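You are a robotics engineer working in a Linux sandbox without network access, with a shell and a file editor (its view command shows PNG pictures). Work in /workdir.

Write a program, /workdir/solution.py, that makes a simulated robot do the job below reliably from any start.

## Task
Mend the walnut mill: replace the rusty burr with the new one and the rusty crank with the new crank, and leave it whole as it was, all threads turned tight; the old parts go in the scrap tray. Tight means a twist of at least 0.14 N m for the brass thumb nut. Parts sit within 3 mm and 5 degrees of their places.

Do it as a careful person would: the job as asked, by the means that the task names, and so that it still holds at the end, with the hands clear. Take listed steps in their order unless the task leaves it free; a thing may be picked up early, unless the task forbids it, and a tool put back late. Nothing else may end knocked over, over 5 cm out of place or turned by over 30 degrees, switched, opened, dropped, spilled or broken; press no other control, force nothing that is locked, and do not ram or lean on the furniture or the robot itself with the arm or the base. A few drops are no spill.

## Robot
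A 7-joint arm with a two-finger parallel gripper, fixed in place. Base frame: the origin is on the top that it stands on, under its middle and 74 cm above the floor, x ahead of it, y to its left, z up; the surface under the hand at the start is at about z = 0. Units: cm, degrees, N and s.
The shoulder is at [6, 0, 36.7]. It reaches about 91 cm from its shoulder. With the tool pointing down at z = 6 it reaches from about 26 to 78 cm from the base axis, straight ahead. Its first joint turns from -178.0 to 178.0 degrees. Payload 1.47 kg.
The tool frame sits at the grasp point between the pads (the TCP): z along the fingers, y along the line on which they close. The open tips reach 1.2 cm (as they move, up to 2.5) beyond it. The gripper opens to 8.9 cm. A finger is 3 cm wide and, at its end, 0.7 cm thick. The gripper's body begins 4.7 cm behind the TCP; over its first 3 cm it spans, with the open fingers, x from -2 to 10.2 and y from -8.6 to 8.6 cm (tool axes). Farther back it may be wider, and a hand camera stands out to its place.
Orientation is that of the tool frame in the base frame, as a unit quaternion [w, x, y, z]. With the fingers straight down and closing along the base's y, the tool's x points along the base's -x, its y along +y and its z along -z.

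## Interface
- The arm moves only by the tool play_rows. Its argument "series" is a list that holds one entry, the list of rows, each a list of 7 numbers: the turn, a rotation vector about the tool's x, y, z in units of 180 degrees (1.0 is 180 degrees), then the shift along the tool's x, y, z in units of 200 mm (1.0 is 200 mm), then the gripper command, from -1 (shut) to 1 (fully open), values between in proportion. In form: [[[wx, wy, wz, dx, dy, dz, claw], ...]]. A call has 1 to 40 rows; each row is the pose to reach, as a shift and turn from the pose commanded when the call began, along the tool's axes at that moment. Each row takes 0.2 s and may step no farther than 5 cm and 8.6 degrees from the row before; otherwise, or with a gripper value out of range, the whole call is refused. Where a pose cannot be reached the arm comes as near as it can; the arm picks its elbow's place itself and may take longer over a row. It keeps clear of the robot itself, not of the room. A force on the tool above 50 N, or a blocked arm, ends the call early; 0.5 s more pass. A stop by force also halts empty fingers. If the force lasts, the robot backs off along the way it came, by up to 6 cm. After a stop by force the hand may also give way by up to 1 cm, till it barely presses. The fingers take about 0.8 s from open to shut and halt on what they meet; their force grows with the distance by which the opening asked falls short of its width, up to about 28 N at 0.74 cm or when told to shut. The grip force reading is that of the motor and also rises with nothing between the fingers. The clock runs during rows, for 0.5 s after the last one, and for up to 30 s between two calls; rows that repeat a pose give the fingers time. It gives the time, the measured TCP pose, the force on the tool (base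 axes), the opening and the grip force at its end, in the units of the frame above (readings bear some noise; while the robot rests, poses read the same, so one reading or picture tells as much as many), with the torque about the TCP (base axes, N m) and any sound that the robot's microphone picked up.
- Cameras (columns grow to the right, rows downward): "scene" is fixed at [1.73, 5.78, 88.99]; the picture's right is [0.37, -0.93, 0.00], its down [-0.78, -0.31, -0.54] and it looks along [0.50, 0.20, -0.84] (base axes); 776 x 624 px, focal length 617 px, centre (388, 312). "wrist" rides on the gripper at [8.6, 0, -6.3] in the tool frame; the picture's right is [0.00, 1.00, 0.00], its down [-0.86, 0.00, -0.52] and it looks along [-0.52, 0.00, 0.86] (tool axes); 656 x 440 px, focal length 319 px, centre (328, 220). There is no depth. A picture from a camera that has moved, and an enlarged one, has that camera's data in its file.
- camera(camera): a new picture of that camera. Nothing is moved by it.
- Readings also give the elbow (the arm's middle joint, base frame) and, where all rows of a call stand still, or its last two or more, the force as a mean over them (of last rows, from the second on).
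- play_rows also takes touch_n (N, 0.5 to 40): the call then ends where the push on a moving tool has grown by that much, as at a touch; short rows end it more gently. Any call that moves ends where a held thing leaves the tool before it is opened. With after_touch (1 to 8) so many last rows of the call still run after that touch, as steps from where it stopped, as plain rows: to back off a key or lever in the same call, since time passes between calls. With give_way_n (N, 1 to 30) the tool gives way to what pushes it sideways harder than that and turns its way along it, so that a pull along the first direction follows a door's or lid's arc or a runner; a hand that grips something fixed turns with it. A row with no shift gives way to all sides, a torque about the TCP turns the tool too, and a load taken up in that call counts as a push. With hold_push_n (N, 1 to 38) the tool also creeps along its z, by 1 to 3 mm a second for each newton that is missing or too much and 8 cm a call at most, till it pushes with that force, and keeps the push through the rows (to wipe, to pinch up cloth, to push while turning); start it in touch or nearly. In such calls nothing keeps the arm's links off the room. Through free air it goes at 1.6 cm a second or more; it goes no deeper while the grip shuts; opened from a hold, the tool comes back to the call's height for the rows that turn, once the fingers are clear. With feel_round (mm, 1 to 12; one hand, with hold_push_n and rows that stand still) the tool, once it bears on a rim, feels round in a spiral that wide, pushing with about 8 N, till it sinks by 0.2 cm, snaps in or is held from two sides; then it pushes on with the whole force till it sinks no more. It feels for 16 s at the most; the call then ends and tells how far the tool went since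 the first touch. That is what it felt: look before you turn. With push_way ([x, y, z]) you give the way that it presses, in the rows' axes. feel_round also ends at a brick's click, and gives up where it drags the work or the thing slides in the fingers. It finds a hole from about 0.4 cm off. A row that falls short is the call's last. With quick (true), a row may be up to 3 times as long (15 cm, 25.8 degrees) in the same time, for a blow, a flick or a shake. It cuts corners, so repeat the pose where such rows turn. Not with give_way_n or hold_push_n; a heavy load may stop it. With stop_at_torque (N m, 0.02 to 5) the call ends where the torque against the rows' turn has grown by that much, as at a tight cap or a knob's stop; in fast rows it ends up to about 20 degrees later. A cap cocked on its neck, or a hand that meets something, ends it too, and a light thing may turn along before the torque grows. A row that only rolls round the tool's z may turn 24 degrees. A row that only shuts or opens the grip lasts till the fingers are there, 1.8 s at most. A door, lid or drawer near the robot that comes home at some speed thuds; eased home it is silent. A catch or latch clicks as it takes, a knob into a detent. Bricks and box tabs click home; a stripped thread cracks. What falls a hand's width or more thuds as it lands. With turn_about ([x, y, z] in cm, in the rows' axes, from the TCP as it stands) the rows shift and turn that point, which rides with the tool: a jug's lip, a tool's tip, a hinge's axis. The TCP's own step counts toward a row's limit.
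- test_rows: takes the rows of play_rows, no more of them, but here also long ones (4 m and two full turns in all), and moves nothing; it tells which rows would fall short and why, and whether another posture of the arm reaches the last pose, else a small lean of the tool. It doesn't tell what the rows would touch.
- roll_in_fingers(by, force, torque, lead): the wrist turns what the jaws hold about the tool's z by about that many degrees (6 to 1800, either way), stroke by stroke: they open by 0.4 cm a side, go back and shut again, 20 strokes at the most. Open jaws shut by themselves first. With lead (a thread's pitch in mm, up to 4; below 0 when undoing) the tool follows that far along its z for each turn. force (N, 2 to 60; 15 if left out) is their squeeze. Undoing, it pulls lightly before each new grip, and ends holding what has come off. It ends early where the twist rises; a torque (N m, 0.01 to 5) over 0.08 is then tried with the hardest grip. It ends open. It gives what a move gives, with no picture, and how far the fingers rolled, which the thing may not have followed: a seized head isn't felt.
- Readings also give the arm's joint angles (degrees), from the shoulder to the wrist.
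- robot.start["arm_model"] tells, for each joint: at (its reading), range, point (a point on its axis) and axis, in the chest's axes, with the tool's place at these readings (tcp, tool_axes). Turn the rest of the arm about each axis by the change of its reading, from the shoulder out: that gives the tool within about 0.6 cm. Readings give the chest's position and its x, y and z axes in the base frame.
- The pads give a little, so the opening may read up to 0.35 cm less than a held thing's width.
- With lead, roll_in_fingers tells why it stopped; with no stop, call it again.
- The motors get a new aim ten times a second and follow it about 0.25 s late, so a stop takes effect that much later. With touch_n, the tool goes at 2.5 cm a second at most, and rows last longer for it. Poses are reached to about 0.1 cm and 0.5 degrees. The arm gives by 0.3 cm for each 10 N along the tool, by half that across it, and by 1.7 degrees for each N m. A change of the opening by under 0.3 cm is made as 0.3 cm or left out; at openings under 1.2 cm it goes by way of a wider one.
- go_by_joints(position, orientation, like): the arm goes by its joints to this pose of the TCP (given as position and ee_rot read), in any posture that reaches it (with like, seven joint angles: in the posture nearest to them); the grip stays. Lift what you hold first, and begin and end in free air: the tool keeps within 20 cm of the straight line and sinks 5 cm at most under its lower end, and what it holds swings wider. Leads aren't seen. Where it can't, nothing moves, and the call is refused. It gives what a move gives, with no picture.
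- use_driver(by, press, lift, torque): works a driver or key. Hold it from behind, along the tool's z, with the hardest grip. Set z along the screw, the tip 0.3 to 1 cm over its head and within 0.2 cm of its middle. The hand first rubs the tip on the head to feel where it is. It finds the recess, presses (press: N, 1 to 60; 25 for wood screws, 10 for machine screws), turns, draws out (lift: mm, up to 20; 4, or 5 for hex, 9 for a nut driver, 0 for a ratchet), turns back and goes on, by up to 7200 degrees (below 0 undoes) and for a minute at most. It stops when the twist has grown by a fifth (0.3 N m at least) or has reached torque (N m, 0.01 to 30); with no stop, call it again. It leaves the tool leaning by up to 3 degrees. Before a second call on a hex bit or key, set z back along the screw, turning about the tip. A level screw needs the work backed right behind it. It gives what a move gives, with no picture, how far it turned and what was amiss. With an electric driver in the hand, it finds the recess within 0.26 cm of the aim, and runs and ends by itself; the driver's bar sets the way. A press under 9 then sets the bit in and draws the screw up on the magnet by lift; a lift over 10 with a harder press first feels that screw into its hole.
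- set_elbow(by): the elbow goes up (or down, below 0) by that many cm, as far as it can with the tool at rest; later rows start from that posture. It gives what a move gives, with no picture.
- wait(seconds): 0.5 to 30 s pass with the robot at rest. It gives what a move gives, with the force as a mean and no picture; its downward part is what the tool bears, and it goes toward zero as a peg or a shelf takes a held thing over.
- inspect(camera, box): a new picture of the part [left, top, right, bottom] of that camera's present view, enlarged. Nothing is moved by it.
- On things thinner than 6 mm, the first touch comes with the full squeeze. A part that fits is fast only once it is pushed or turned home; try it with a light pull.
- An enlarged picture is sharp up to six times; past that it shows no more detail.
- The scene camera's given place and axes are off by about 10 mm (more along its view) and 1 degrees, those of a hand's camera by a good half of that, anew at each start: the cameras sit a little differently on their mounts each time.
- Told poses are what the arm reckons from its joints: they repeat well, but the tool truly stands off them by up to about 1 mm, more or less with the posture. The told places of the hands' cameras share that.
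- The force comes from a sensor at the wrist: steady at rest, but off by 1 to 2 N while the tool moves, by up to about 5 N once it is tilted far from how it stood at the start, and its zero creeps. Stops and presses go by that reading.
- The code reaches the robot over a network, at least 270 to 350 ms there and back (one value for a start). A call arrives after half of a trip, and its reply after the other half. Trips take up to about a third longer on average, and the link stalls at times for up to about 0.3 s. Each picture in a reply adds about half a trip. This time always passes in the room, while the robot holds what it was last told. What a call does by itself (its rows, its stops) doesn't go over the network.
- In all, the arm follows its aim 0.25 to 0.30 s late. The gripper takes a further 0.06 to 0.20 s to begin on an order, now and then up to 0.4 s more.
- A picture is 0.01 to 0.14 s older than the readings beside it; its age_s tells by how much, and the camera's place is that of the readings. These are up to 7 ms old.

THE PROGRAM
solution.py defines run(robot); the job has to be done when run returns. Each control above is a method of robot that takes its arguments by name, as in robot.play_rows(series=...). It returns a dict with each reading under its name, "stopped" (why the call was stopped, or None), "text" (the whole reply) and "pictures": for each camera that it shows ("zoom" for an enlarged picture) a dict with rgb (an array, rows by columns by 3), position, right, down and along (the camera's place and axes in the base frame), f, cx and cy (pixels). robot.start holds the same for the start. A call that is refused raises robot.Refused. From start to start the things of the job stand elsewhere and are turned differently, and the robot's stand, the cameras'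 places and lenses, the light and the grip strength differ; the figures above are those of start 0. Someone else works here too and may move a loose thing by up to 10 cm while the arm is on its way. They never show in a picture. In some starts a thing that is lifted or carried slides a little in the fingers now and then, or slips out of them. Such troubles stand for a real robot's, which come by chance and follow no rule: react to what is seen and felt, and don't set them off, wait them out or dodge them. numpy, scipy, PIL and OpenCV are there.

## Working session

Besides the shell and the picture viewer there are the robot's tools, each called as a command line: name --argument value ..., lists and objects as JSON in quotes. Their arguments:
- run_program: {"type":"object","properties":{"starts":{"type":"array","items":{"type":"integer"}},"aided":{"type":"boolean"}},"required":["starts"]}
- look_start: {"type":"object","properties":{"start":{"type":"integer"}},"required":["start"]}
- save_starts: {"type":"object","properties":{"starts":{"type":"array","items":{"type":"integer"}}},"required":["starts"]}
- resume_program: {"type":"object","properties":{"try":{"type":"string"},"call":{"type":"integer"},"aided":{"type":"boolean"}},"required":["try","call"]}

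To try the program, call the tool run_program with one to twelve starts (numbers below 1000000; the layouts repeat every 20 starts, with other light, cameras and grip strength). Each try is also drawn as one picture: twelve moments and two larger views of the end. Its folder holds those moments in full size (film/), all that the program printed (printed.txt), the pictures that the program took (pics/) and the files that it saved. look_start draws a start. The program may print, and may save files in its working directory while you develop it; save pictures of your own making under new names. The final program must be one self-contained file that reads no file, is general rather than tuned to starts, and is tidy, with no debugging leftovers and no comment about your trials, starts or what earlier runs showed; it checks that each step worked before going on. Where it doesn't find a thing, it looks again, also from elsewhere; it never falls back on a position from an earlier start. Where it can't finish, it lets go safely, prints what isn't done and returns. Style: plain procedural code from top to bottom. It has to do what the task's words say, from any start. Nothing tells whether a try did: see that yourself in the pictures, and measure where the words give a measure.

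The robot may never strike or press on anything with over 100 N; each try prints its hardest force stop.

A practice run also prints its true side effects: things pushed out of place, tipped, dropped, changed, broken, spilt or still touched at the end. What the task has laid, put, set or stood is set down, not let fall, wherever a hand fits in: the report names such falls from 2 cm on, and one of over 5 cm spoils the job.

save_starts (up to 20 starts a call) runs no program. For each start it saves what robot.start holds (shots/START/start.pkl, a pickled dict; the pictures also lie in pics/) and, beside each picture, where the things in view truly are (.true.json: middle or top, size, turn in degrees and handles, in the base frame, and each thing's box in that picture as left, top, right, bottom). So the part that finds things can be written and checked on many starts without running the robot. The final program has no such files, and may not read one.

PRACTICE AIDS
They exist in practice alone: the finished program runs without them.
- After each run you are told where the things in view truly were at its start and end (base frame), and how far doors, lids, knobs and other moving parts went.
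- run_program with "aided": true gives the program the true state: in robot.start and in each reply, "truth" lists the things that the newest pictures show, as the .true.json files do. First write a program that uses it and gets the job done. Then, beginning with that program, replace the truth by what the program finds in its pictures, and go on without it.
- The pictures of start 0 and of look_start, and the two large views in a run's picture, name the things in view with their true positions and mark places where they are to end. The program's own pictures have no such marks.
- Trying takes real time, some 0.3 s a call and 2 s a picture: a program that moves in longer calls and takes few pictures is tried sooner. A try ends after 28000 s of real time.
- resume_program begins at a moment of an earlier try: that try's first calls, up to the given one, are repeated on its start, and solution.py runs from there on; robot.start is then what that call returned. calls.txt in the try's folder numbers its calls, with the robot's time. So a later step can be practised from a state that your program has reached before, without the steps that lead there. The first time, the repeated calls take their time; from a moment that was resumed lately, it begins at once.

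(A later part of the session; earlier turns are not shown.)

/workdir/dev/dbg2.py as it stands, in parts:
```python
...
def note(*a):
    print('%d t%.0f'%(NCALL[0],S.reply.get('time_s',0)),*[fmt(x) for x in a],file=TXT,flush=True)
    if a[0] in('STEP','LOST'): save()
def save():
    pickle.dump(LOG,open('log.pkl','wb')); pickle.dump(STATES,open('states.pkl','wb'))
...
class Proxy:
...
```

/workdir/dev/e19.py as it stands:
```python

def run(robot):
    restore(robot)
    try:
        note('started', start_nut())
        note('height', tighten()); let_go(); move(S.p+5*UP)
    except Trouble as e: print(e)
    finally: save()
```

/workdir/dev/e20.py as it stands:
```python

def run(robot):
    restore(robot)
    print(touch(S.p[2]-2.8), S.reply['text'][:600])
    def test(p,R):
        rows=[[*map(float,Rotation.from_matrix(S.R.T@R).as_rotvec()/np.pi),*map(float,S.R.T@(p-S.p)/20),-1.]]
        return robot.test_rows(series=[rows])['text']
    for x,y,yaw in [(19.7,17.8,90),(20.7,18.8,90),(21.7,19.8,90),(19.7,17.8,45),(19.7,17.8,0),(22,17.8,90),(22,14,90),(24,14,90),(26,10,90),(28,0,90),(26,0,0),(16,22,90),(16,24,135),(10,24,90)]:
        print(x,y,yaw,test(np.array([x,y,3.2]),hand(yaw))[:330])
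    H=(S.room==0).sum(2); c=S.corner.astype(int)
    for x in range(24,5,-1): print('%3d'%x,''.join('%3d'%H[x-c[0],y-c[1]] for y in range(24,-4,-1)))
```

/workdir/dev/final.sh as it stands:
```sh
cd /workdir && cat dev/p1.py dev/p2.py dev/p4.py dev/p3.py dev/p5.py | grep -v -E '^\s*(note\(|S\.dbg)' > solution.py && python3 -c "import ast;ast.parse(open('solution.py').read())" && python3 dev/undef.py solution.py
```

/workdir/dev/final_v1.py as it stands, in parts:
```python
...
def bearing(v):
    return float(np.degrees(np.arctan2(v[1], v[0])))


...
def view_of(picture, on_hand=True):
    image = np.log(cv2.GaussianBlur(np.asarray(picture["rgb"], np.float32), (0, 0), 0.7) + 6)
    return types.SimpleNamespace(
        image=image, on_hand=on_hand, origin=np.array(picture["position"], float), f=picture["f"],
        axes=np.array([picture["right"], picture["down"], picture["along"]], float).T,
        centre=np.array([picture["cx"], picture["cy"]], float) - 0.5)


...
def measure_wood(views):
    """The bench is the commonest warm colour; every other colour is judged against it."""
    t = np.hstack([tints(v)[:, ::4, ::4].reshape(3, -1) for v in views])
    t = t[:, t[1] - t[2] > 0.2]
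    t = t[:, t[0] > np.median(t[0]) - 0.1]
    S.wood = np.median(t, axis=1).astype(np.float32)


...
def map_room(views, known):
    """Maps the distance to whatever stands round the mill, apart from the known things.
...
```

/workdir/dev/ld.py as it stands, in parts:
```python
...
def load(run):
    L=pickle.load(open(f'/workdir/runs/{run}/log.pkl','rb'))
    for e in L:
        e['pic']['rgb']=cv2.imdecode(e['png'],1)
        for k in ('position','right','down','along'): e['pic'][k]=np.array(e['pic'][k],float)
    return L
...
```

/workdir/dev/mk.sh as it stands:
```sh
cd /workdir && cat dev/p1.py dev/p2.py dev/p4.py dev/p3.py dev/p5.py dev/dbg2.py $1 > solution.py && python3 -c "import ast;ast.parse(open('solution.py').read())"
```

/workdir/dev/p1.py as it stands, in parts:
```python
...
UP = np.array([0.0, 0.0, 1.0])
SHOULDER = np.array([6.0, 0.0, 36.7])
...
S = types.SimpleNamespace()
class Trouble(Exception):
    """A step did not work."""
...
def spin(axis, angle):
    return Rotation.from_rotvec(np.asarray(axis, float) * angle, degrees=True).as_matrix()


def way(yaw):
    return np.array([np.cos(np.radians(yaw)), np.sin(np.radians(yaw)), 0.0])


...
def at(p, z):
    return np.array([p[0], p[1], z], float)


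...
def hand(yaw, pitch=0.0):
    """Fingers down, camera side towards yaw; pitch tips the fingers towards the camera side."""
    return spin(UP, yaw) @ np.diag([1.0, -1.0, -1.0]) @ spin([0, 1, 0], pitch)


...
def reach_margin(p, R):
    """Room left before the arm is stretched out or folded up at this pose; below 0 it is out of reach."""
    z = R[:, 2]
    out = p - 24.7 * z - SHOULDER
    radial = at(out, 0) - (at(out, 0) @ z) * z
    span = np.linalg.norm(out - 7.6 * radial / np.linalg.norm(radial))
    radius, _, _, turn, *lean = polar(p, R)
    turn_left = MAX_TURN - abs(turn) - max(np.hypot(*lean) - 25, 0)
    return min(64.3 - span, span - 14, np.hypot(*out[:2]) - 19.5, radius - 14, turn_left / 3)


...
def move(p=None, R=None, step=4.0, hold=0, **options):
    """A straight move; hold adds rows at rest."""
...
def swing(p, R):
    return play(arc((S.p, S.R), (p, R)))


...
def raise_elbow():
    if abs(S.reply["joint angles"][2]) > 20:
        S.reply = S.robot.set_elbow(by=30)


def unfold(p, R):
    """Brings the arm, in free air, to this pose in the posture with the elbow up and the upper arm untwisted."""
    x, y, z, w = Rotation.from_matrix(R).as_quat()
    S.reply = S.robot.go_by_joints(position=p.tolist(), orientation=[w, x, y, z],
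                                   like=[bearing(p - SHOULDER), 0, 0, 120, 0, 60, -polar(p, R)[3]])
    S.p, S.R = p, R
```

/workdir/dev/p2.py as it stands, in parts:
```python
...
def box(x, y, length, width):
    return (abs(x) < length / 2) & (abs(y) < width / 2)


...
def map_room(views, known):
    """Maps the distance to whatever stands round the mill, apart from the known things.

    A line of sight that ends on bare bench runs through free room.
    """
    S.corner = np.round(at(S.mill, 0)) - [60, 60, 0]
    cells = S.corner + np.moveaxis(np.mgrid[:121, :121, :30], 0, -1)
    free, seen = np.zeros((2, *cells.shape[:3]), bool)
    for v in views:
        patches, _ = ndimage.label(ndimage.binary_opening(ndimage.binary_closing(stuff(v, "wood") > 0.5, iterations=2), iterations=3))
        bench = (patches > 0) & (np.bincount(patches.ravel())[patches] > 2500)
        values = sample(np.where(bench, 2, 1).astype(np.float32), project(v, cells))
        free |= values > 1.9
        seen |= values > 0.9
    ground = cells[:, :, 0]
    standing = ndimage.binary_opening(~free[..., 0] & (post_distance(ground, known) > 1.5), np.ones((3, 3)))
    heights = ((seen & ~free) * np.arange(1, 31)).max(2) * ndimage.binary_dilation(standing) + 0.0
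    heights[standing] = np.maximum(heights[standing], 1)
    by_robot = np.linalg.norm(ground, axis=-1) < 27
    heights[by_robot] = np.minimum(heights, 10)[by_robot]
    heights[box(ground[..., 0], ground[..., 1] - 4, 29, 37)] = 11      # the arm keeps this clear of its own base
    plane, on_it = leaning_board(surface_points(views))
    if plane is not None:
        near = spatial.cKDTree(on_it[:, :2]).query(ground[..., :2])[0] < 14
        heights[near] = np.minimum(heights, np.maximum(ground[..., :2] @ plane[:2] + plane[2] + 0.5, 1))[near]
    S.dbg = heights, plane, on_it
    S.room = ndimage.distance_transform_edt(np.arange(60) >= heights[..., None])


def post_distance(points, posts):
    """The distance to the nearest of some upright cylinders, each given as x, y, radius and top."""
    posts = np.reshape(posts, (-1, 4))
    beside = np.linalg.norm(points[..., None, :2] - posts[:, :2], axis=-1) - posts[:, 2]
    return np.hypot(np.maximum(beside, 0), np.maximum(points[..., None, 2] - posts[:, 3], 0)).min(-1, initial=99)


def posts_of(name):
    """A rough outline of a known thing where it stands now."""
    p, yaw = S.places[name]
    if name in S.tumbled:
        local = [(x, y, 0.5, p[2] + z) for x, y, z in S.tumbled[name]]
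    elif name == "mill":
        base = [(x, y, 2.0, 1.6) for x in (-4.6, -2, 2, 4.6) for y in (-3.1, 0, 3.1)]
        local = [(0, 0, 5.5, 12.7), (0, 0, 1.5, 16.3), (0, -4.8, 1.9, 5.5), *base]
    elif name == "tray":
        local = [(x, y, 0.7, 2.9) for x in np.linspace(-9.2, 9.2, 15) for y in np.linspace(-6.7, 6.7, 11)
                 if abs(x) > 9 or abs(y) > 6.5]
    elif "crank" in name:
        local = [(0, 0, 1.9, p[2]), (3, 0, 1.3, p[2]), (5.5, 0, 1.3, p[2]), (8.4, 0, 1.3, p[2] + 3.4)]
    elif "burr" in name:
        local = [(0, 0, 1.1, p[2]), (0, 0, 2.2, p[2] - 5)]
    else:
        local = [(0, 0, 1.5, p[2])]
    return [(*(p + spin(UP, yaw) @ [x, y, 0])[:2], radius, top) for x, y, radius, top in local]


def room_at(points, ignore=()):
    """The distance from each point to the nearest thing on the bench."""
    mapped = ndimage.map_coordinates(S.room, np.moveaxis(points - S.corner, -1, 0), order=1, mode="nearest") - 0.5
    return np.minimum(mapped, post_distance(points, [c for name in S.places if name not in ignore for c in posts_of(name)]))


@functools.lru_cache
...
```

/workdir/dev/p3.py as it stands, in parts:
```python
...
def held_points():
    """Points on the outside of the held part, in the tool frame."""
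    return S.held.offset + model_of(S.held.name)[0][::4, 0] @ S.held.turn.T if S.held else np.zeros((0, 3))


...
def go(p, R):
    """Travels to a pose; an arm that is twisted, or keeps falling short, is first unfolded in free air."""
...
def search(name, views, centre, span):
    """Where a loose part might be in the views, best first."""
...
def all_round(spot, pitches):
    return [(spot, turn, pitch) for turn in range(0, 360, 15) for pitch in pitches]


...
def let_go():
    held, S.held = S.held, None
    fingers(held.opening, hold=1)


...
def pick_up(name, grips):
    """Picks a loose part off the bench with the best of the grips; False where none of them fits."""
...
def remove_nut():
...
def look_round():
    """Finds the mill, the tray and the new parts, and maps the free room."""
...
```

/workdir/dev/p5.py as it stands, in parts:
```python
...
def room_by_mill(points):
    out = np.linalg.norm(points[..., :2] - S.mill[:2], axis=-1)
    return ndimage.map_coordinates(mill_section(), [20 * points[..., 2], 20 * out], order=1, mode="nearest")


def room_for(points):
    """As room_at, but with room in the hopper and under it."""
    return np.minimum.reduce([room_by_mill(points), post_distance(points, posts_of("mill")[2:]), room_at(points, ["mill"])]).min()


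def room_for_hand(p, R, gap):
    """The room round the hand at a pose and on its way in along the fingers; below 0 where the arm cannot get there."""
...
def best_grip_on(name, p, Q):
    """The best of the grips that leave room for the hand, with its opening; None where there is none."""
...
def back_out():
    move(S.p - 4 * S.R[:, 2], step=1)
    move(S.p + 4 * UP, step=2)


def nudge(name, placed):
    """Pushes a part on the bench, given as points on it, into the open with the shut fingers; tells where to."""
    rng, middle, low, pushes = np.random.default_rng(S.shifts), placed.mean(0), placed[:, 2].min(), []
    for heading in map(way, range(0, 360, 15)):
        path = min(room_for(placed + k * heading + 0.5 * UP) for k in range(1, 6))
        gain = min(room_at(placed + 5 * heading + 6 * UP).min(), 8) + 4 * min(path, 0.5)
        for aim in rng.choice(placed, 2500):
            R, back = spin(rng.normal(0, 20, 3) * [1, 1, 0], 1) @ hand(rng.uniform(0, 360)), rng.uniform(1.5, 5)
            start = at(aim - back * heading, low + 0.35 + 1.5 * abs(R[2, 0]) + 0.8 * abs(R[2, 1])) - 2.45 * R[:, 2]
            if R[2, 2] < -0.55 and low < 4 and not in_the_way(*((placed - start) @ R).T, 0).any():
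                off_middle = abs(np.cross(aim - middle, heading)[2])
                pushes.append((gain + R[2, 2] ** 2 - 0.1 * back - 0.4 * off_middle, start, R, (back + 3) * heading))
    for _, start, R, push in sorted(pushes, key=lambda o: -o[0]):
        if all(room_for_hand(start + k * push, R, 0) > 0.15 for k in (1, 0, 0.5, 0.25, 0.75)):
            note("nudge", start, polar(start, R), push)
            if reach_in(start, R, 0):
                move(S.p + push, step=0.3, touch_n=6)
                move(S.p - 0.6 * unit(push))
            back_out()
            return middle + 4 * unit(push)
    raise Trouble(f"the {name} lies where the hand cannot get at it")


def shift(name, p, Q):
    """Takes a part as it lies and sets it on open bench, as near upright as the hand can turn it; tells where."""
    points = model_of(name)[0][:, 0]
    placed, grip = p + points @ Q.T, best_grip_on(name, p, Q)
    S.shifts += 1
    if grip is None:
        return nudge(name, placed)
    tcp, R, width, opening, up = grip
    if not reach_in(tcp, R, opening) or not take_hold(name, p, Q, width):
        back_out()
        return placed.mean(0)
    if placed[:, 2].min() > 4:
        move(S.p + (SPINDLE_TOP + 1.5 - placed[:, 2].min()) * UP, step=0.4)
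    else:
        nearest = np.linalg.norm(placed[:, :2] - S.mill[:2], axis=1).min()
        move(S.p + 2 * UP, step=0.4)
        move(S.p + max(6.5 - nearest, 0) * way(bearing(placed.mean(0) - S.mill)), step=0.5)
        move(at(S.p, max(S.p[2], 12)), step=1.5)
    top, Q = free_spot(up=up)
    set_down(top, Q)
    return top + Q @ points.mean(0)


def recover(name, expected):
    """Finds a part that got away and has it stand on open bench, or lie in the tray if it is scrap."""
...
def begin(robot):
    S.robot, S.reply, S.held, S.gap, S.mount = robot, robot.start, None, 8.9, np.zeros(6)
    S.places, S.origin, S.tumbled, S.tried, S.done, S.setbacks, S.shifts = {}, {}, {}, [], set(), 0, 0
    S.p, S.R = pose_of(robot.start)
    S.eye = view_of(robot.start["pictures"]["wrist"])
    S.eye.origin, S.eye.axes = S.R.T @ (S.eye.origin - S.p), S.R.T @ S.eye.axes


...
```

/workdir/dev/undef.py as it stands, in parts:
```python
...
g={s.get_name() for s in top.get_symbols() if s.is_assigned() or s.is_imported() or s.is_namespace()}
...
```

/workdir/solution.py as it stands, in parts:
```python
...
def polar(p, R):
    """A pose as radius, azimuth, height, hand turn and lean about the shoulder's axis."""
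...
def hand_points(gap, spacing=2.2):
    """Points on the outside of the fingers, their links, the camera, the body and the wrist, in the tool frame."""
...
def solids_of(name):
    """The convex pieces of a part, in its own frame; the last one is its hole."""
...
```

```bash
cd /workdir && cat > dev/e22.py <<'E'

def probe(p,R):
    row=[*map(float,Rotation.from_matrix(S.R.T@R).as_rotvec()/np.pi),*map(float,S.R.T@(p-S.p)/20),0.0]
    return S.robot.test_rows(series=[[row]])
def run(robot):
    begin(robot)
    S.lookout=at(SHOULDER+40*way(0),45)
    move(at(S.p,45)); move(S.lookout); unfold(S.lookout,hand(0,31))
    f=open('probe.txt','w')
    swing(np.array([30,0,14.]),hand(0,-20))
    out=probe(np.array([17,0,3.]),hand(0,-30)); print({k:v for k,v in out.items() if k!='pictures'},file=f)
    for turn in (0,60,90,130):
      swing(np.array([30,0,16.]),hand(turn))
      for tilt in (0,20,35,50):
        for x in (22,20,18,16,14):
            R=spin([0,1,0],tilt)@hand(turn)
            out=probe(np.array([x,0,3.]),R)
            print(turn,tilt,x,R[:,2].round(2),out['text'].replace('\n',' ')[:260],file=f,flush=True)
E
cat dev/p1.py dev/p2.py dev/p4.py dev/p3.py dev/p5.py | grep -v -E '^\s*(note\(|S\.dbg)' > solution.py; cat dev/e22.py >> solution.py
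```

```text
(no output)
```

run_program --starts '[506]' --aided true

```text
start 506: the program ran to its end; ended at 44 s after 89 calls; force stops 0; side effects: none; picture: runs/082_start506/film.png
truly, at the start (base frame, cm): new burr middle [51.1, 12.7, 4.4], turned 113.0 degrees; enamel hopper middle [43.8, 19.8, 9.8], turned -135.0 degrees; new crank middle [30.3, 12.9, 2.3], turned 82.0 degrees; brass thumb nut middle [43.8, 19.8, 15.3], turned -135.0 degrees; rusty burr middle [43.8, 19.8, 9.9], turned -135.0 degrees; rusty crank middle [40.9, 16.9, 15.5], turned -135.0 degrees; scrap top [61.5, 40.3, 0.4], turned -135.0 degrees; leaflet middle [59.8, -4.8, 13.3], turned -137.0 degrees
truly, at the end (base frame, cm): new burr middle [51.1, 12.7, 4.4], turned 113.0 degrees; enamel hopper middle [43.8, 19.8, 9.8], turned -135.0 degrees; new crank middle [30.3, 12.9, 2.3], turned 82.0 degrees; brass thumb nut middle [43.8, 19.8, 15.3], turned -135.0 degrees; rusty burr middle [43.8, 19.8, 9.9], turned -135.0 degrees; rusty crank middle [40.9, 16.9, 15.5], turned -135.0 degrees; scrap top [61.5, 40.3, 0.4], turned -135.0 degrees; leaflet middle [59.8, -4.8, 13.3], turned -137.0 degrees
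```

```bash
cd /workdir && cp dev/final_v1.py solution.py; head -c 1500 runs/082_start506/probe.txt; echo; echo ----; tail -n +2 runs/082_start506/probe.txt | cut -c1-200 | awk 'NR%1==0' | sed -E 's/ +/ /g' | head -30
```

```text
{'stopped': None, 'text': 'every row is in reach', 'every row is in reach': '', 'truth': [{'name': 'new burr', 'centre': [51.1, 12.7, 4.4], 'size': [4.4, 4.2, 8.7], 'yaw': 113.0, 'tilt': 0, 'foot_top_z': [0.0, 8.7]}, {'name': 'enamel hopper', 'centre': [43.8, 19.8, 9.8], 'size': [10.7, 10.7, 5.6], 'yaw': -135.0, 'tilt': 0, 'foot_top_z': [7.0, 12.6]}, {'name': 'new crank', 'centre': [30.3, 12.9, 2.3], 'size': [10.9, 2.8, 4.5], 'yaw': 82.0, 'tilt': 0, 'foot_top_z': [0.0, 4.5]}, {'name': 'brass thumb nut', 'centre': [43.8, 19.8, 15.3], 'size': [3.0, 3.0, 1.9], 'yaw': -135.0, 'tilt': 0, 'foot_top_z': [14.4, 16.3]}, {'name': 'rusty burr', 'centre': [43.8, 19.8, 9.9], 'size': [4.4, 4.2, 8.7], 'yaw': -135.0, 'tilt': 0, 'foot_top_z': [5.5, 14.2]}, {'name': 'rusty crank', 'centre': [40.9, 16.9, 15.5], 'size': [10.9, 2.8, 4.5], 'yaw': -135.0, 'tilt': 2, 'foot_top_z': [13.0, 17.9]}, {'name': 'scrap', 'top': [61.5, 40.3, 0.4], 'size': [18.4, 13.4], 'yaw': -135.0}, {'name': 'leaflet', 'centre': [59.8, -4.8, 13.3], 'size': [42.0, 19.3, 26.5], 'yaw': -137.0, 'tilt': 0, 'foot_top_z': [0.0, 26.5]}]}
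0 0 22 [ 0.  0. -1.] every row is in reach
0 0 20 [ 0.  0. -1.] every row is in reach
0 0 18 [ 0.  0. -1.] would fall short: row 1 (row 1: the arm would meet the robot's body; short by 2.9 cm and 0.0 degrees; no clear posture reaches the last pose from here; it does with the tool turned by [0.0, 15.0, 0.0] degrees about the base axes)
0 0 16 [ 0.  0. -1.] would fall short: row 1 (row 1: joint 4 at
----
0 0 22 [ 0. 0. -1.] every row is in reach
0 0 20 [ 0. 0. -1.] every row is in reach
0 0 18 [ 0. 0. -1.] would fall short: row 1 (row 1: the arm would meet the robot's body; short by 2.9 cm and 0.0 degrees; no clear posture reaches the last pose from here; it does with the tool turne
0 0 16 [ 0. 0. -1.] would fall short: row 1 (row 1: joint 4 at its end (1 is at the shoulder); short by 9.5 cm and 0.0 degrees; no clear posture reaches the last pose from here; it does with the tool
0 0 14 [ 0. 0. -1.] would fall short: row 1 (row 1: joint 4 at its end (1 is at the shoulder); short by 12.4 cm and 0.0 degrees; no clear posture reaches the last pose from here)
0 20 22 [-0.34 0. -0.94] every row is in reach
0 20 20 [-0.34 0. -0.94] every row is in reach
0 20 18 [-0.34 0. -0.94] every row is in reach
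0 20 16 [-0.34 0. -0.94] would fall short: row 1 (row 1: the arm would meet the robot's body; short by 1.6 cm and 2.0 degrees; no clear posture reaches the last pose from here; it does with the too
0 20 14 [-0.34 0. -0.94] would fall short: row 1 (row 1: the arm would meet the robot's body; short by 4.3 cm and 4.0 degrees; no clear posture reaches the last pose from here; it does with the too
0 35 22 [-0.57 0. -0.82] every row is in reach
0 35 20 [-0.57 0. -0.82] every row is in reach
0 35 18 [-0.57 0. -0.82] every row is in reach
0 35 16 [-0.57 0. -0.82] every row is in reach
0 35 14 [-0.57 0. -0.82] would fall short: row 1 (row 1: the arm would meet the robot's body; short by 0.6 cm and 1.0 degrees; no clear posture reaches the last pose from here; it does with the too
0 50 22 [-0.77 0. -0.64] every row is in reach
0 50 20 [-0.77 0. -0.64] every row is in reach
0 50 18 [-0.77 0. -0.64] every row is in reach
0 50 16 [-0.77 0. -0.64] every row is in reach
0 50 14 [-0.77 0. -0.64] every row is in reach
60 0 22 [ 0. 0. -1.] every row is in reach
60 0 20 [ 0. 0. -1.] would fall short: row 1 (row 1: the arm would meet the robot's body; short by 2.0 cm and 0.0 degrees; no clear posture reaches the last pose from here; it does with the tool turn
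60 0 18 [ 0. 0. -1.] would fall short: row 1 (row 1: the arm would meet the robot's body; short by 4.6 cm and 0.0 degrees; no clear posture reaches the last pose from here; it does with the tool turn
60 0 16 [ 0. 0. -1.] would fall short: row 1 (row 1: joint 4 at its end (1 is at the shoulder); short by 9.5 cm and 0.0 degrees; no clear posture reaches the last pose from here)
60 0 14 [ 0. 0. -1.] would fall short: row 1 (row 1: joint 4 at its end (1 is at the shoulder); short by 12.4 cm and 0.0 degrees; no clear posture reaches the last pose from here)
60 20 22 [-0.34 0. -0.94] every row is in reach
60 20 20 [-0.34 0. -0.94] every row is in reach
60 20 18 [-0.34 0. -0.94] would fall short: row 1 (row 1: the arm would meet the robot's body; short by 1.4 cm and 2.0 degrees; no clear posture reaches the last pose from here; it does with the to
60 20 16 [-0.34 0. -0.94] would fall short: row 1 (row 1: the arm would meet the robot's body; short by 4.3 cm and 5.0 degrees; no clear posture reaches the last pose from here)
60 20 14 [-0.34 0. -0.94] would fall short: row 1 (row 1: the arm would meet the robot's body; short by 7.1 cm and 7.0 degrees; no clear posture reaches the last pose from here)
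```

```bash
cd /workdir && tail -n +2 runs/082_start506/probe.txt | python3 -c "
import sys,re,collections
T=collections.OrderedDict()
for l in sys.stdin:
    a=l.split(); k=(a[0],a[1]); m=re.search(r'short by ([\d.]+)',l)
    T.setdefault(k,[]).append('ok   ' if 'every row' in l else ('B' if 'body' in l else 'J')+m[1].ljust(4))
print('x      22    20    18    16    14')
for k,v in T.items(): print(k[0].rjust(3),k[1].rjust(2),*v)
"; python3 - <<'E'
import cv2,numpy as np,json
D='/workdir/runs/081_start506/pics/'
ims=[cv2.imread(D+n+'.png') for n in ['191_wrist','245_zoom','357_zoom','365_zoom']]
ims=[cv2.resize(i,(656,440)) for i in ims]
cv2.imwrite('/workdir/dev/m0.png',np.vstack([np.hstack(ims[:2]),np.hstack(ims[2:])]))
for n in ['191_wrist','245_zoom','357_zoom','365_zoom']: print(n,json.load(open(D+n+'.json')),cv2.imread(D+n+'.png').shape)
E
```

```text
x      22    20    18    16    14
  0  0 ok    ok    B2.9  J9.5  J12.4
  0 20 ok    ok    ok    B1.6  B4.3 
  0 35 ok    ok    ok    ok    B0.6 
  0 50 ok    ok    ok    ok    ok   
 60  0 ok    B2.0  B4.6  J9.5  J12.4
 60 20 ok    ok    B1.4  B4.3  B7.1 
 60 35 ok    ok    ok    B4.2  B6.7 
 60 50 ok    ok    ok    B3.6  B6.3 
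 90  0 B1.3  B5.1  B7.3  J9.5  J12.4
 90 20 ok    B0.6  B4.3  B6.7  B8.9 
 90 35 ok    ok    B1.6  B4.5  B7.1 
 90 50 ok    ok    ok    B3.6  B6.4 
130  0 ok    B1.2  B3.3  J9.5  J12.4
130 20 ok    ok    B0.6  B3.7  B6.4 
130 35 ok    ok    ok    B3.8  B6.3 
130 50 ok    ok    ok    B3.2  B5.8 
191_wrist {'position': [37.43, 27.17, 54.03], 'right': [0.6547, -0.7559, 0.0018], 'down': [-0.7472, -0.6468, 0.1531], 'along': [-0.1145, -0.1015, -0.9882], 'f': 319.4, 'cx': 328.0, 'cy': 220.0, 'age_s': 0.022} (440, 656, 3)
245_zoom {'position': [23.21, 18.64, 25.61], 'right': [0.9787, -0.2052, -0.002], 'down': [-0.1489, -0.7167, 0.6813], 'along': [-0.1413, -0.6665, -0.732], 'f': 679.0, 'cx': 332.3, 'cy': 227.4, 'age_s': 0.02} (440, 656, 3)
357_zoom {'position': [14.34, -27.93, 19.52], 'right': [-0.9978, -0.0676, -0.0023], 'down': [-0.0508, 0.7278, 0.6838], 'along': [-0.0445, 0.6823, -0.7296], 'f': 531.8, 'cx': 333.0, 'cy': 226.7, 'age_s': 0.018} (440, 656, 3)
365_zoom {'position': [12.42, -12.42, 26.21], 'right': [0.8974, -0.4412, -0.002], 'down': [-0.4403, -0.8953, -0.068], 'along': [0.0282, 0.0619, -0.9976], 'f': 530.4, 'cx': 331.3, 'cy': 227.5, 'age_s': 0.024} (440, 656, 3)
```

View /workdir/dev/m0.png

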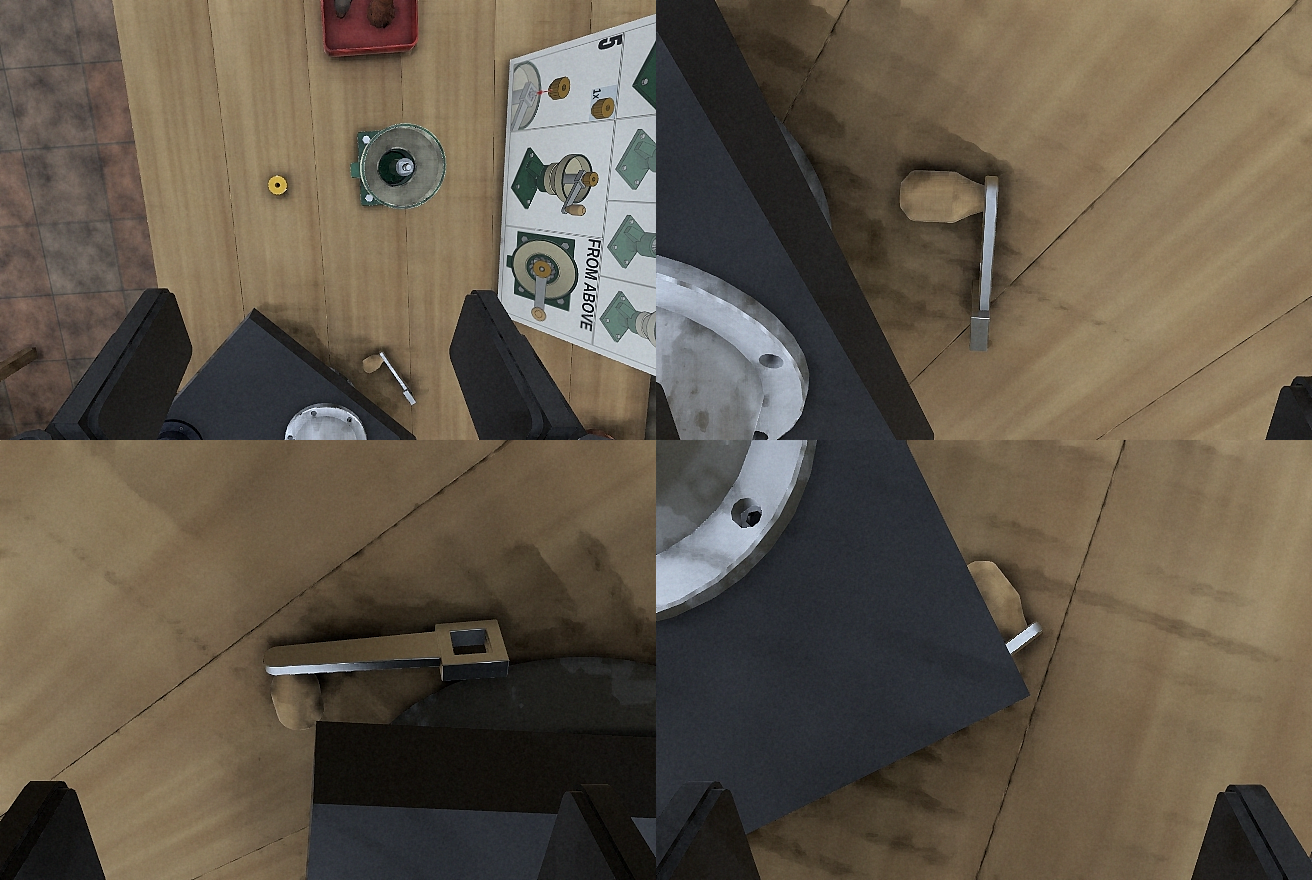

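```bash
cd /workdir && wc -c dev/drop.py dev/e19.py dev/e20.py dev/e21.py && cat dev/drop.py dev/e21.py | cut -c1-220 | head -70; grep -n "note(" dev/p5.py | cut -c1-160
```

```text
1037 dev/drop.py
 196 dev/e19.py
 681 dev/e20.py
 670 dev/e21.py
2584 total

# practice only: let the held part fall at a random row of its carry
import random
DROP=dict(armed=None,rng=None)
_play=play
def play(poses,gap=None,**options):
    a=DROP['armed']
    if a and S.held and S.held.name==a['name'] and not options and S.p[2]>a.get('minz',0):
        who=[f.name for f in traceback.extract_stack()[-5:-1]]
        if 'travel' in who[-1:] and len(poses)>3:
            k=min(len(poses)-1,int(a['frac']*len(poses))); DROP['armed']=None
            poses=poses if len(poses)<=40 else poses[:40]; k=min(k,38); rows=[[*map(float,Rotation.from_matrix(S.R.T@R).as_rotvec()/np.pi),*map(float,S.R.T@(p-S.p)/20),-1. if i<k-2 else (S.held.width+1.5)/4.45-1] for i,(
            held,S.held=S.held,None
            S.reply=S.robot.play_rows(series=[rows]); S.p,S.R=poses[:k+2][:40][-1]
            _play([(S.p,S.R)],gap=0)
            note('DROPPED',held.name,k,len(poses),S.p)
            raise Lost(held.name,S.p,"slipped out of the fingers")
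    return _play(poses,gap,**options)

import re
def run(robot):
    begin(robot)
    move(at(S.p,45)); unfold(np.array([42.,0,40]),hand(0))
    def short(poses):
        rows=[[*map(float,Rotation.from_matrix(S.R.T@R).as_rotvec()/np.pi),*map(float,S.R.T@(p-S.p)/20),0.] for p,R in poses]
        t=robot.test_rows(series=[rows])['text']; m=re.search(r'row (\d+): ([^;]*);',t)
        return (int(m[1]),m[2]) if m else (None,'')
    for turn in (0,90):
        for az in (-60,-45,-30,0,15,30,45,60,75):
            rs=np.arange(36,17,-0.5)
            k,why=short([(at(40*way(az),12),hand(az+turn))]+[(at(r*way(az),3.2),hand(az+turn)) for r in rs])
            print(turn,az,rs[k-2] if k else None,why[:40])
37:                note("fallen", name, spot, found[0], "tilt %.0f" % np.degrees(np.arccos(found[1][2, 2])), found[2])
152:            note("any grip", best[0], best[1][0], polar(*best[1][:2]), *best[1][2:])
184:            note("nudge", start, polar(start, R), push)
260:        note("hopper", p - seated, np.degrees(np.arccos(Q[2, 2])))
295:        note("STEP", step)
301:            note("LOST", lost)
324:        note("DONE")
326:        note("EXC", traceback.format_exc())
```

```bash
cd /workdir && cat > dev/e22.py <<'E'

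def probe(p,R,gap):
    row=[*map(float,Rotation.from_matrix(S.R.T@R).as_rotvec()/np.pi),*map(float,S.R.T@(p-S.p)/20),gap/4.45-1]
    return S.robot.test_rows(series=[[row]])['text']
def run(robot):
    import pickle
    begin(robot)
    S.lookout=at(SHOULDER+40*way(0),45)
    move(at(S.p,45)); move(S.lookout); unfold(S.lookout,hand(0,31))
    rng=np.random.default_rng(1); out=[]
    for az in (-70,-35,0,30,55,75):
      for turn in (-120,-60,0,60,120):
        gap=rng.choice([0,2.5,3.6]); S.gap=gap
        swing(at(SHOULDER+32*way(az),16),hand(az+turn)); raise_elbow()
        for k in range(7):
            tilt=rng.uniform(10,55); a=az+rng.uniform(-12,12)
            R=spin(way(a+90+rng.uniform(-40,40)),tilt)@hand(az+turn+rng.uniform(-30,30)); z=rng.uniform(2.3,4)
            lo,hi=4.,36.; why=''
            for _ in range(6):
                r=(lo+hi)/2; t=probe(at(SHOULDER+r*way(a),z),R,gap)
                if 'every row' in t: hi=r
                else: lo=r; why=t
            out.append((a,hi,lo,z,R,gap,why))
    pickle.dump(out,open('probe.pkl','wb'))
E
cat dev/p1.py dev/p2.py dev/p4.py dev/p3.py dev/p5.py | grep -v -E '^\s*(note\(|S\.dbg)' > solution.py; cat dev/e22.py >> solution.py
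```

```text
(no output)
```

run_program --starts '[506]' --aided true

```text
start 506: the program ran to its end; ended at 530 s after 1307 calls; force stops 0; side effects: none; picture: runs/083_start506/film.png
truly, at the start (base frame, cm): new burr middle [51.1, 12.7, 4.4], turned 113.0 degrees; enamel hopper middle [43.8, 19.8, 9.8], turned -135.0 degrees; new crank middle [30.3, 12.9, 2.3], turned 82.0 degrees; brass thumb nut middle [43.8, 19.8, 15.3], turned -135.0 degrees; rusty burr middle [43.8, 19.8, 9.9], turned -135.0 degrees; rusty crank middle [40.9, 16.9, 15.5], turned -135.0 degrees; scrap top [61.5, 40.3, 0.4], turned -135.0 degrees; leaflet middle [59.8, -4.8, 13.3], turned -137.0 degrees
truly, at the end (base frame, cm): new burr middle [51.1, 12.7, 4.4], turned 113.0 degrees; enamel hopper middle [43.8, 19.8, 9.8], turned -135.0 degrees; new crank middle [30.3, 12.9, 2.3], turned 82.0 degrees; brass thumb nut middle [43.8, 19.8, 15.3], turned -135.0 degrees; rusty burr middle [43.8, 19.8, 9.9], turned -135.0 degrees; rusty crank middle [40.9, 16.9, 15.5], turned -135.0 degrees; scrap top [61.5, 40.3, 0.4], turned -135.0 degrees
```

```bash
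cd /workdir && cp dev/final_v1.py solution.py; cat > dev/t18.py <<'E'
import importlib.util,numpy as np,pickle,re,collections
spec=importlib.util.spec_from_file_location('s','/workdir/dev/final_v1.py'); m=importlib.util.module_from_spec(spec); spec.loader.exec_module(m)
np.set_printoptions(precision=2,suppress=True,linewidth=200)
O=pickle.load(open('/workdir/runs/083_start506/probe.pkl','rb'))
print(collections.Counter(re.search(r'\(row 1: ([^;]*)',o[-1])[1][:30] if o[-1] else '' for o in O))
def sd(P,lo,hi):
    d=np.maximum(np.array(lo)-P,P-np.array(hi)); return np.linalg.norm(np.maximum(d,0),axis=-1)+np.minimum(d.max(-1),0)
rows=[]
for a,hi,lo,z,R,gap,why in O:
    p=m.at(m.SHOULDER+hi*m.way(a),z); P=p+m.hand_points(float(gap),1.0)@R.T
    d=sd(P,(-13.8,-12.7,5),(13.8,22,8)); i=d.argmin()
    w=p-24.7*R[:,2]-m.SHOULDER
    rows.append((a,hi,gap,d[i],*P[i],np.hypot(*w[:2]),m.polar(p,R)[3],np.hypot(*m.polar(p,R)[4:]),'body' in why))
A=np.array(rows); B=A[A[:,-1]>0]
for az in (-70,-35,0,30,55,75):
    s=B[abs(B[:,0]-az)<12.5]; print(az,len(s),'dist pct',np.percentile(s[:,3],[0,10,50,90,100]),'radius',np.percentile(s[:,1],[0,50,100]))
print(B[B[:,3]>1.8].round(1)[:14]); print('joint-limited'); print(A[A[:,-1]==0].round(1)[:14])
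E
python3 dev/t18.py
```

```text
Counter({"the arm would meet the robot's": 210})
-70 35 dist pct [-1.23 -0.71  0.05  1.22  1.67] radius [13. 16. 20.]
-35 35 dist pct [-1.13 -0.66 -0.04  0.77  1.58] radius [ 8.  13.  18.5]
0 35 dist pct [-0.98 -0.51  0.19  1.    1.92] radius [ 8.5 11.  13.5]
30 35 dist pct [-1.43 -1.08 -0.31  0.58  0.99] radius [ 8.5 11.5 20. ]
55 40 dist pct [-1.46 -0.99 -0.4   0.33  1.12] radius [11.5 18.5 26. ]
75 42 dist pct [-1.11 -0.88 -0.31  0.55  0.94] radius [17.5 23.5 27.5]
[[   3.    12.5    2.5    1.9   15.7    2.6    5.1   23.7 -150.7   26.9    1. ]]
joint-limited
[]
```

```bash
cd /workdir && cat > dev/t19.py <<'E'
import importlib.util,numpy as np,pickle,re,collections,json,cv2,glob
from scipy import optimize
spec=importlib.util.spec_from_file_location('s','/workdir/dev/final_v1.py'); m=importlib.util.module_from_spec(spec); spec.loader.exec_module(m)
np.set_printoptions(precision=2,suppress=True,linewidth=200)
O=pickle.load(open('/workdir/runs/083_start506/probe.pkl','rb'))
Ps=[m.at(m.SHOULDER+(hi-0.25)*m.way(a),z)+m.hand_points(float(gap),1.0)@R.T for a,hi,lo,z,R,gap,why in O]
def sd(P,lo,hi):
    d=np.maximum(np.array(lo)-P,P-np.array(hi)); return np.linalg.norm(np.maximum(d,0),axis=-1)+np.minimum(d.max(-1),0)
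f=lambda x:np.array([sd(P,(-13.8,x[0],x[1]),(x[2],x[3],x[4])).min() for P in Ps])
r=optimize.least_squares(f,[-12.7,4,13.8,22,9],diff_step=0.01); print(r.x,np.percentile(f(r.x),[0,10,50,90,100]))
ims=[]
for d in sorted(glob.glob('/workdir/runs/081_start*')):
    fs=sorted(glob.glob(d+'/pics/*_wrist.png'))[1:10]
    def V(n):
        j=json.load(open(n[:-3]+'json')); j['rgb']=cv2.imread(n)[...,::-1]; return m.view_of(j)
    m.S.mount=np.zeros(6); vs=[V(n) for n in fs]; m.measure_wood(vs[:6]); m.S.mill=m.at(vs[6].origin-8.6*m.way(m.bearing(vs[6].origin-m.SHOULDER)),16)
    m.map_room(vs,[(*m.S.mill[:2],9,1)])
    H=(m.S.room==0).sum(2); x,y=np.mgrid[-10:45,-35:50]; i=np.clip(x-int(m.S.corner[0]),0,120); j=np.clip(y-int(m.S.corner[1]),0,120)
    h=H[i,j]; im=cv2.applyColorMap(np.clip(h*18+60*(h>0),0,255).astype(np.uint8),cv2.COLORMAP_JET); im[h==0]=255
    ims.append(cv2.copyMakeBorder(cv2.resize(im,None,fx=3,fy=3,interpolation=0),2,2,2,2,0))
cv2.imwrite('/workdir/dev/m0.png',np.vstack([np.hstack(ims[i:i+4]) for i in (0,4,8)]))
E
python3 dev/t19.py
```

```text
[-12.46   5.49  13.11  21.2    8.93] [-1.69 -0.68 -0.09  0.61  2.35]
```

View /workdir/dev/m0.png

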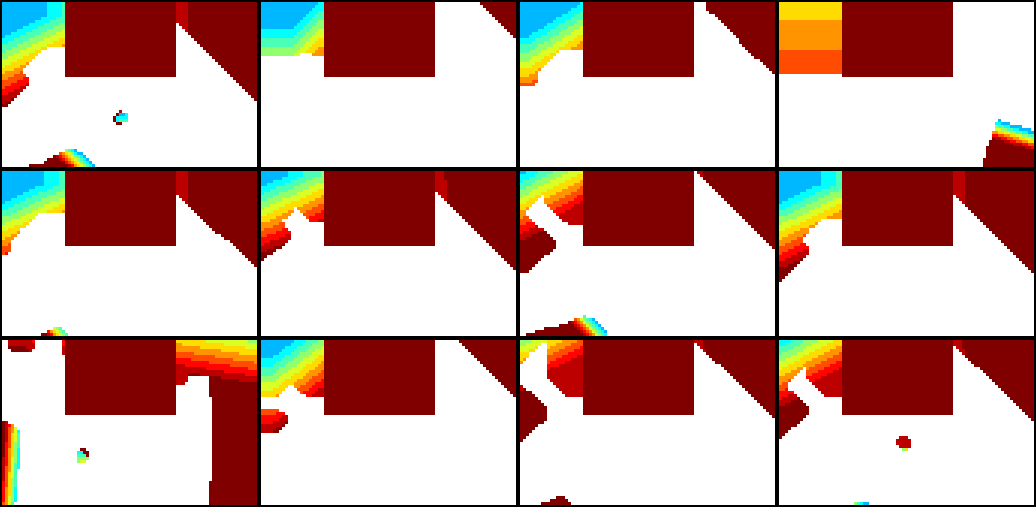

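```bash
cd /workdir && mkdir -p dev/bak_v1 && cp dev/p?.py dev/bak_v1/ && python3 - <<'E'
def sub(f,a,b):
    s=open(f).read(); assert s.count(a)==1,(f,a,s.count(a)); open(f,'w').write(s.replace(a,b))
sub('dev/p1.py',"np.hypot(*out[:2]) - 19.5, radius - 14, turn_left / 3)","np.hypot(*out[:2]) - 19.5, radius - np.interp(p[2], [8, 16], [7, 14]), turn_left / 3)")
sub('dev/p2.py',"    heights[box(ground[..., 0], ground[..., 1] - 4, 29, 37)] = 11      # the arm keeps this clear of its own base\n",
    "    heights[room_by_base(ground) < 1.5] = 0\n")
sub('dev/p2.py','''def posts_of(name):''','''def room_by_base(points, underside=0):
    """The distance to the robot's own base plate, which is taken to reach down to underside."""
    outside = np.maximum([-14, -13.2, underside] - points, points - [14, 22.2, 10])
    return np.linalg.norm(np.maximum(outside, 0), axis=-1)


def posts_of(name):''')
sub('dev/p2.py','''order=1, mode="nearest") - 0.5
    return np.minimum(mapped,''','''order=1, mode="nearest") - 0.5
    if "base" not in ignore:
        mapped = np.minimum(mapped, room_by_base(points) - 0.5)
    return np.minimum(mapped,''')
sub('dev/p5.py','''    """As room_at, but with room in the hopper and under it."""
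    return np.minimum.reduce([room_by_mill(points), post_distance(points, posts_of("mill")[2:]), room_at(points, ["mill"])]).min()
''','''    """As room_at, but with room in the hopper, under it and under the robot's raised base plate."""
    return min(room_by_mill(points).min(), post_distance(points, posts_of("mill")[2:]).min(),
               room_by_base(points, 4.6).min(), room_at(points, ["mill", "base"]).min())
''')
sub('dev/p5.py','''    for heading in map(way, range(0, 360, 15)):
        path =''','''    for heading in map(way, range(0, 360, 15)):
        if room_by_base(placed + 5 * heading).mean() < min(room_by_base(placed).mean() - 0.1, 12):
            continue
        path =''')
sub('dev/p5.py','''    else:
        nearest =''','''    elif room_by_base(placed).min() < 5:
        moved = np.vstack([placed, tcp + hand_points(opening) @ R.T]) + UP
        out = max(map(way, range(0, 360, 15)), key=lambda heading: room_at(moved + 8 * heading).min())
        move(S.p + 0.5 * UP, step=0.25)
        move(S.p + 8 * out, step=0.5)
        move(at(S.p, 12), step=1.5)
    else:
        nearest =''')
E
sh dev/final.sh >/dev/null; cp solution.py dev/cand.py; cp dev/final_v1.py solution.py
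cat > dev/t20.py <<'E'
import importlib.util,numpy as np,json,cv2,glob,sys,time
from multiprocessing import Pool
np.set_printoptions(precision=1,suppress=True,linewidth=200)
def load(f):
    spec=importlib.util.spec_from_file_location('s',f); m=importlib.util.module_from_spec(spec); spec.loader.exec_module(m)
    fs=sorted(glob.glob('/workdir/runs/081_start506/pics/*_wrist.png'))[1:10]
    def V(n):
        j=json.load(open(n[:-3]+'json')); j['rgb']=cv2.imread(n)[...,::-1]; return m.view_of(j)
    S=m.S; S.mount=np.zeros(6); vs=[V(n) for n in fs]; m.measure_wood(vs[:6]); S.mill=np.array([43.8,19.8,16.3]); S.tumbled={}; S.shifts=0
    S.places={'mill':(S.mill,-135),'tray':(np.array([61.5,40.3,2]),45)}
    m.map_room(vs,[(43.8,19.8,9,1),(51,12.7,4,1),(30.3,12.9,8,1),(61.5,40.3,13,1)]); return m
M=[load('/workdir/dev/final_v1.py'),load('/workdir/dev/cand.py')]
m=M[0]
def case(k):
    rng=np.random.default_rng(k)
    name,tilt,ax=[('new crank',88,0),('new crank',-88,0),('new crank',0,0),('nut',0,0),('nut',180,0),('nut',90,0),('new burr',98,0),('new crank',160,1)][k%8]
    Q=m.spin(m.UP,rng.uniform(0,360))@m.spin(np.eye(3)[ax],tilt); P=np.vstack(m.solids_of(name))@Q.T
    c=np.array([rng.uniform(14,21),rng.uniform(-14,22),0]); p=c-m.at(P.mean(0),P[:,2].min())
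    if k==0: name='new crank'; Q=np.array([[.25,.97,-.04],np.cross([-.97,.25,-.01],[.25,.97,-.04]),[-.97,.25,-.01]]).T; Q=m.Rotation.from_matrix(Q).as_matrix(); p=np.array([16.19,-9.95,1.3]); c=p
    r=[]
    for mm in M:
        t=time.process_time(); g=mm.best_grip_on(name,p,Q); r.append((g is not None,time.process_time()-t))
    return name,tilt,c,r,g and (g[0],mm.polar(g[0],g[1])[3:],g[2])
if __name__=='__main__':
    with Pool() as pool: R=pool.map(case,range(64))
    print(R[0])
    for lo,hi in((14,16),(16,18),(18,21)):
        s=[r for r in R if lo<=r[2][0]<hi]; print(lo,hi,len(s),[sum(r[3][i][0] for r in s) for i in(0,1)],'t',[round(max(r[3][i][1] for r in s)) for i in (0,1)])
    for r in R:
        if not r[3][1][0]: print(r[:3])
E
OMP_NUM_THREADS=1 OPENBLAS_NUM_THREADS=1 timeout 560 python3 dev/t20.py
```

```text
('new crank', 88, array([16.2, -9.9,  1.3]), [(False, 7.236469467), (True, 3.488497806)], (array([17.3, -1.5,  3.4]), array([-7.5,  2.7, 35.1]), 2.35))
14 16 13 [6, 10] t [5, 7]
16 18 22 [18, 21] t [7, 6]
18 21 29 [28, 29] t [10, 8]
('new burr', 98, array([16.4, -0.7,  0. ]))
('new crank', -88, array([14. , -6.2,  0. ]))
('new burr', 98, array([15.7, 11.9,  0. ]))
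('new burr', 98, array([14.5, -4.2,  0. ]))
```

```bash
cd /workdir && cat > dev/e23.py <<'E'

def dump_by_base(rng):
    for _ in range(20000):
        c=np.array([rng.uniform(14.5,18),rng.uniform(-12,20),0]); az=bearing(c-SHOULDER)
        R=spin(way(az+90+rng.uniform(-50,50)),rng.uniform(20,55))@hand(az+rng.uniform(-120,120))
        P=held_points()@R.T; p=c-at(P.mean(0),P[:,2].min()-rng.uniform(0.7,2.5))
        if room_for_hand(p,R,S.held.opening)>1 and room_for(p+P)>0.5 and (p+hand_points(S.held.opening)@R.T)[:,2].min()>1: break
    else: raise Trouble('no dump pose')
    go(p-4*R[:,2]+4*UP,R); move(p,step=1); let_go(); back_out(); note('DUMPED',c)
def run(robot):
    begin(Proxy(robot)); rng=np.random.default_rng(int(abs(robot.start['pictures']['scene']['position'][0])*1000))
    try:
        look_round()
        remove_nut(); S.done.add('nut off')
        for name in ('new crank','nut','new burr','new crank'):
            grips={'nut':all_round('nut',[0]),'new burr':all_round('shaft',[0,10,-10]),'new crank':all_round('knob',[0,10,-10,20,-20])}[name]
            if not pick_up(name,grips): note('NOPICK',name); continue
            try: dump_by_base(rng)
            except Lost as l: note('LOST',l)
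            try: recover(name,S.p); note('RECOVERED',name,S.places[name])
            except Trouble as e: note('FAILED',name,e)
    except Exception as e: note('EXC',traceback.format_exc())
    finally: save()
E
sh dev/mk.sh dev/e23.py
```

```text
(no output)
```

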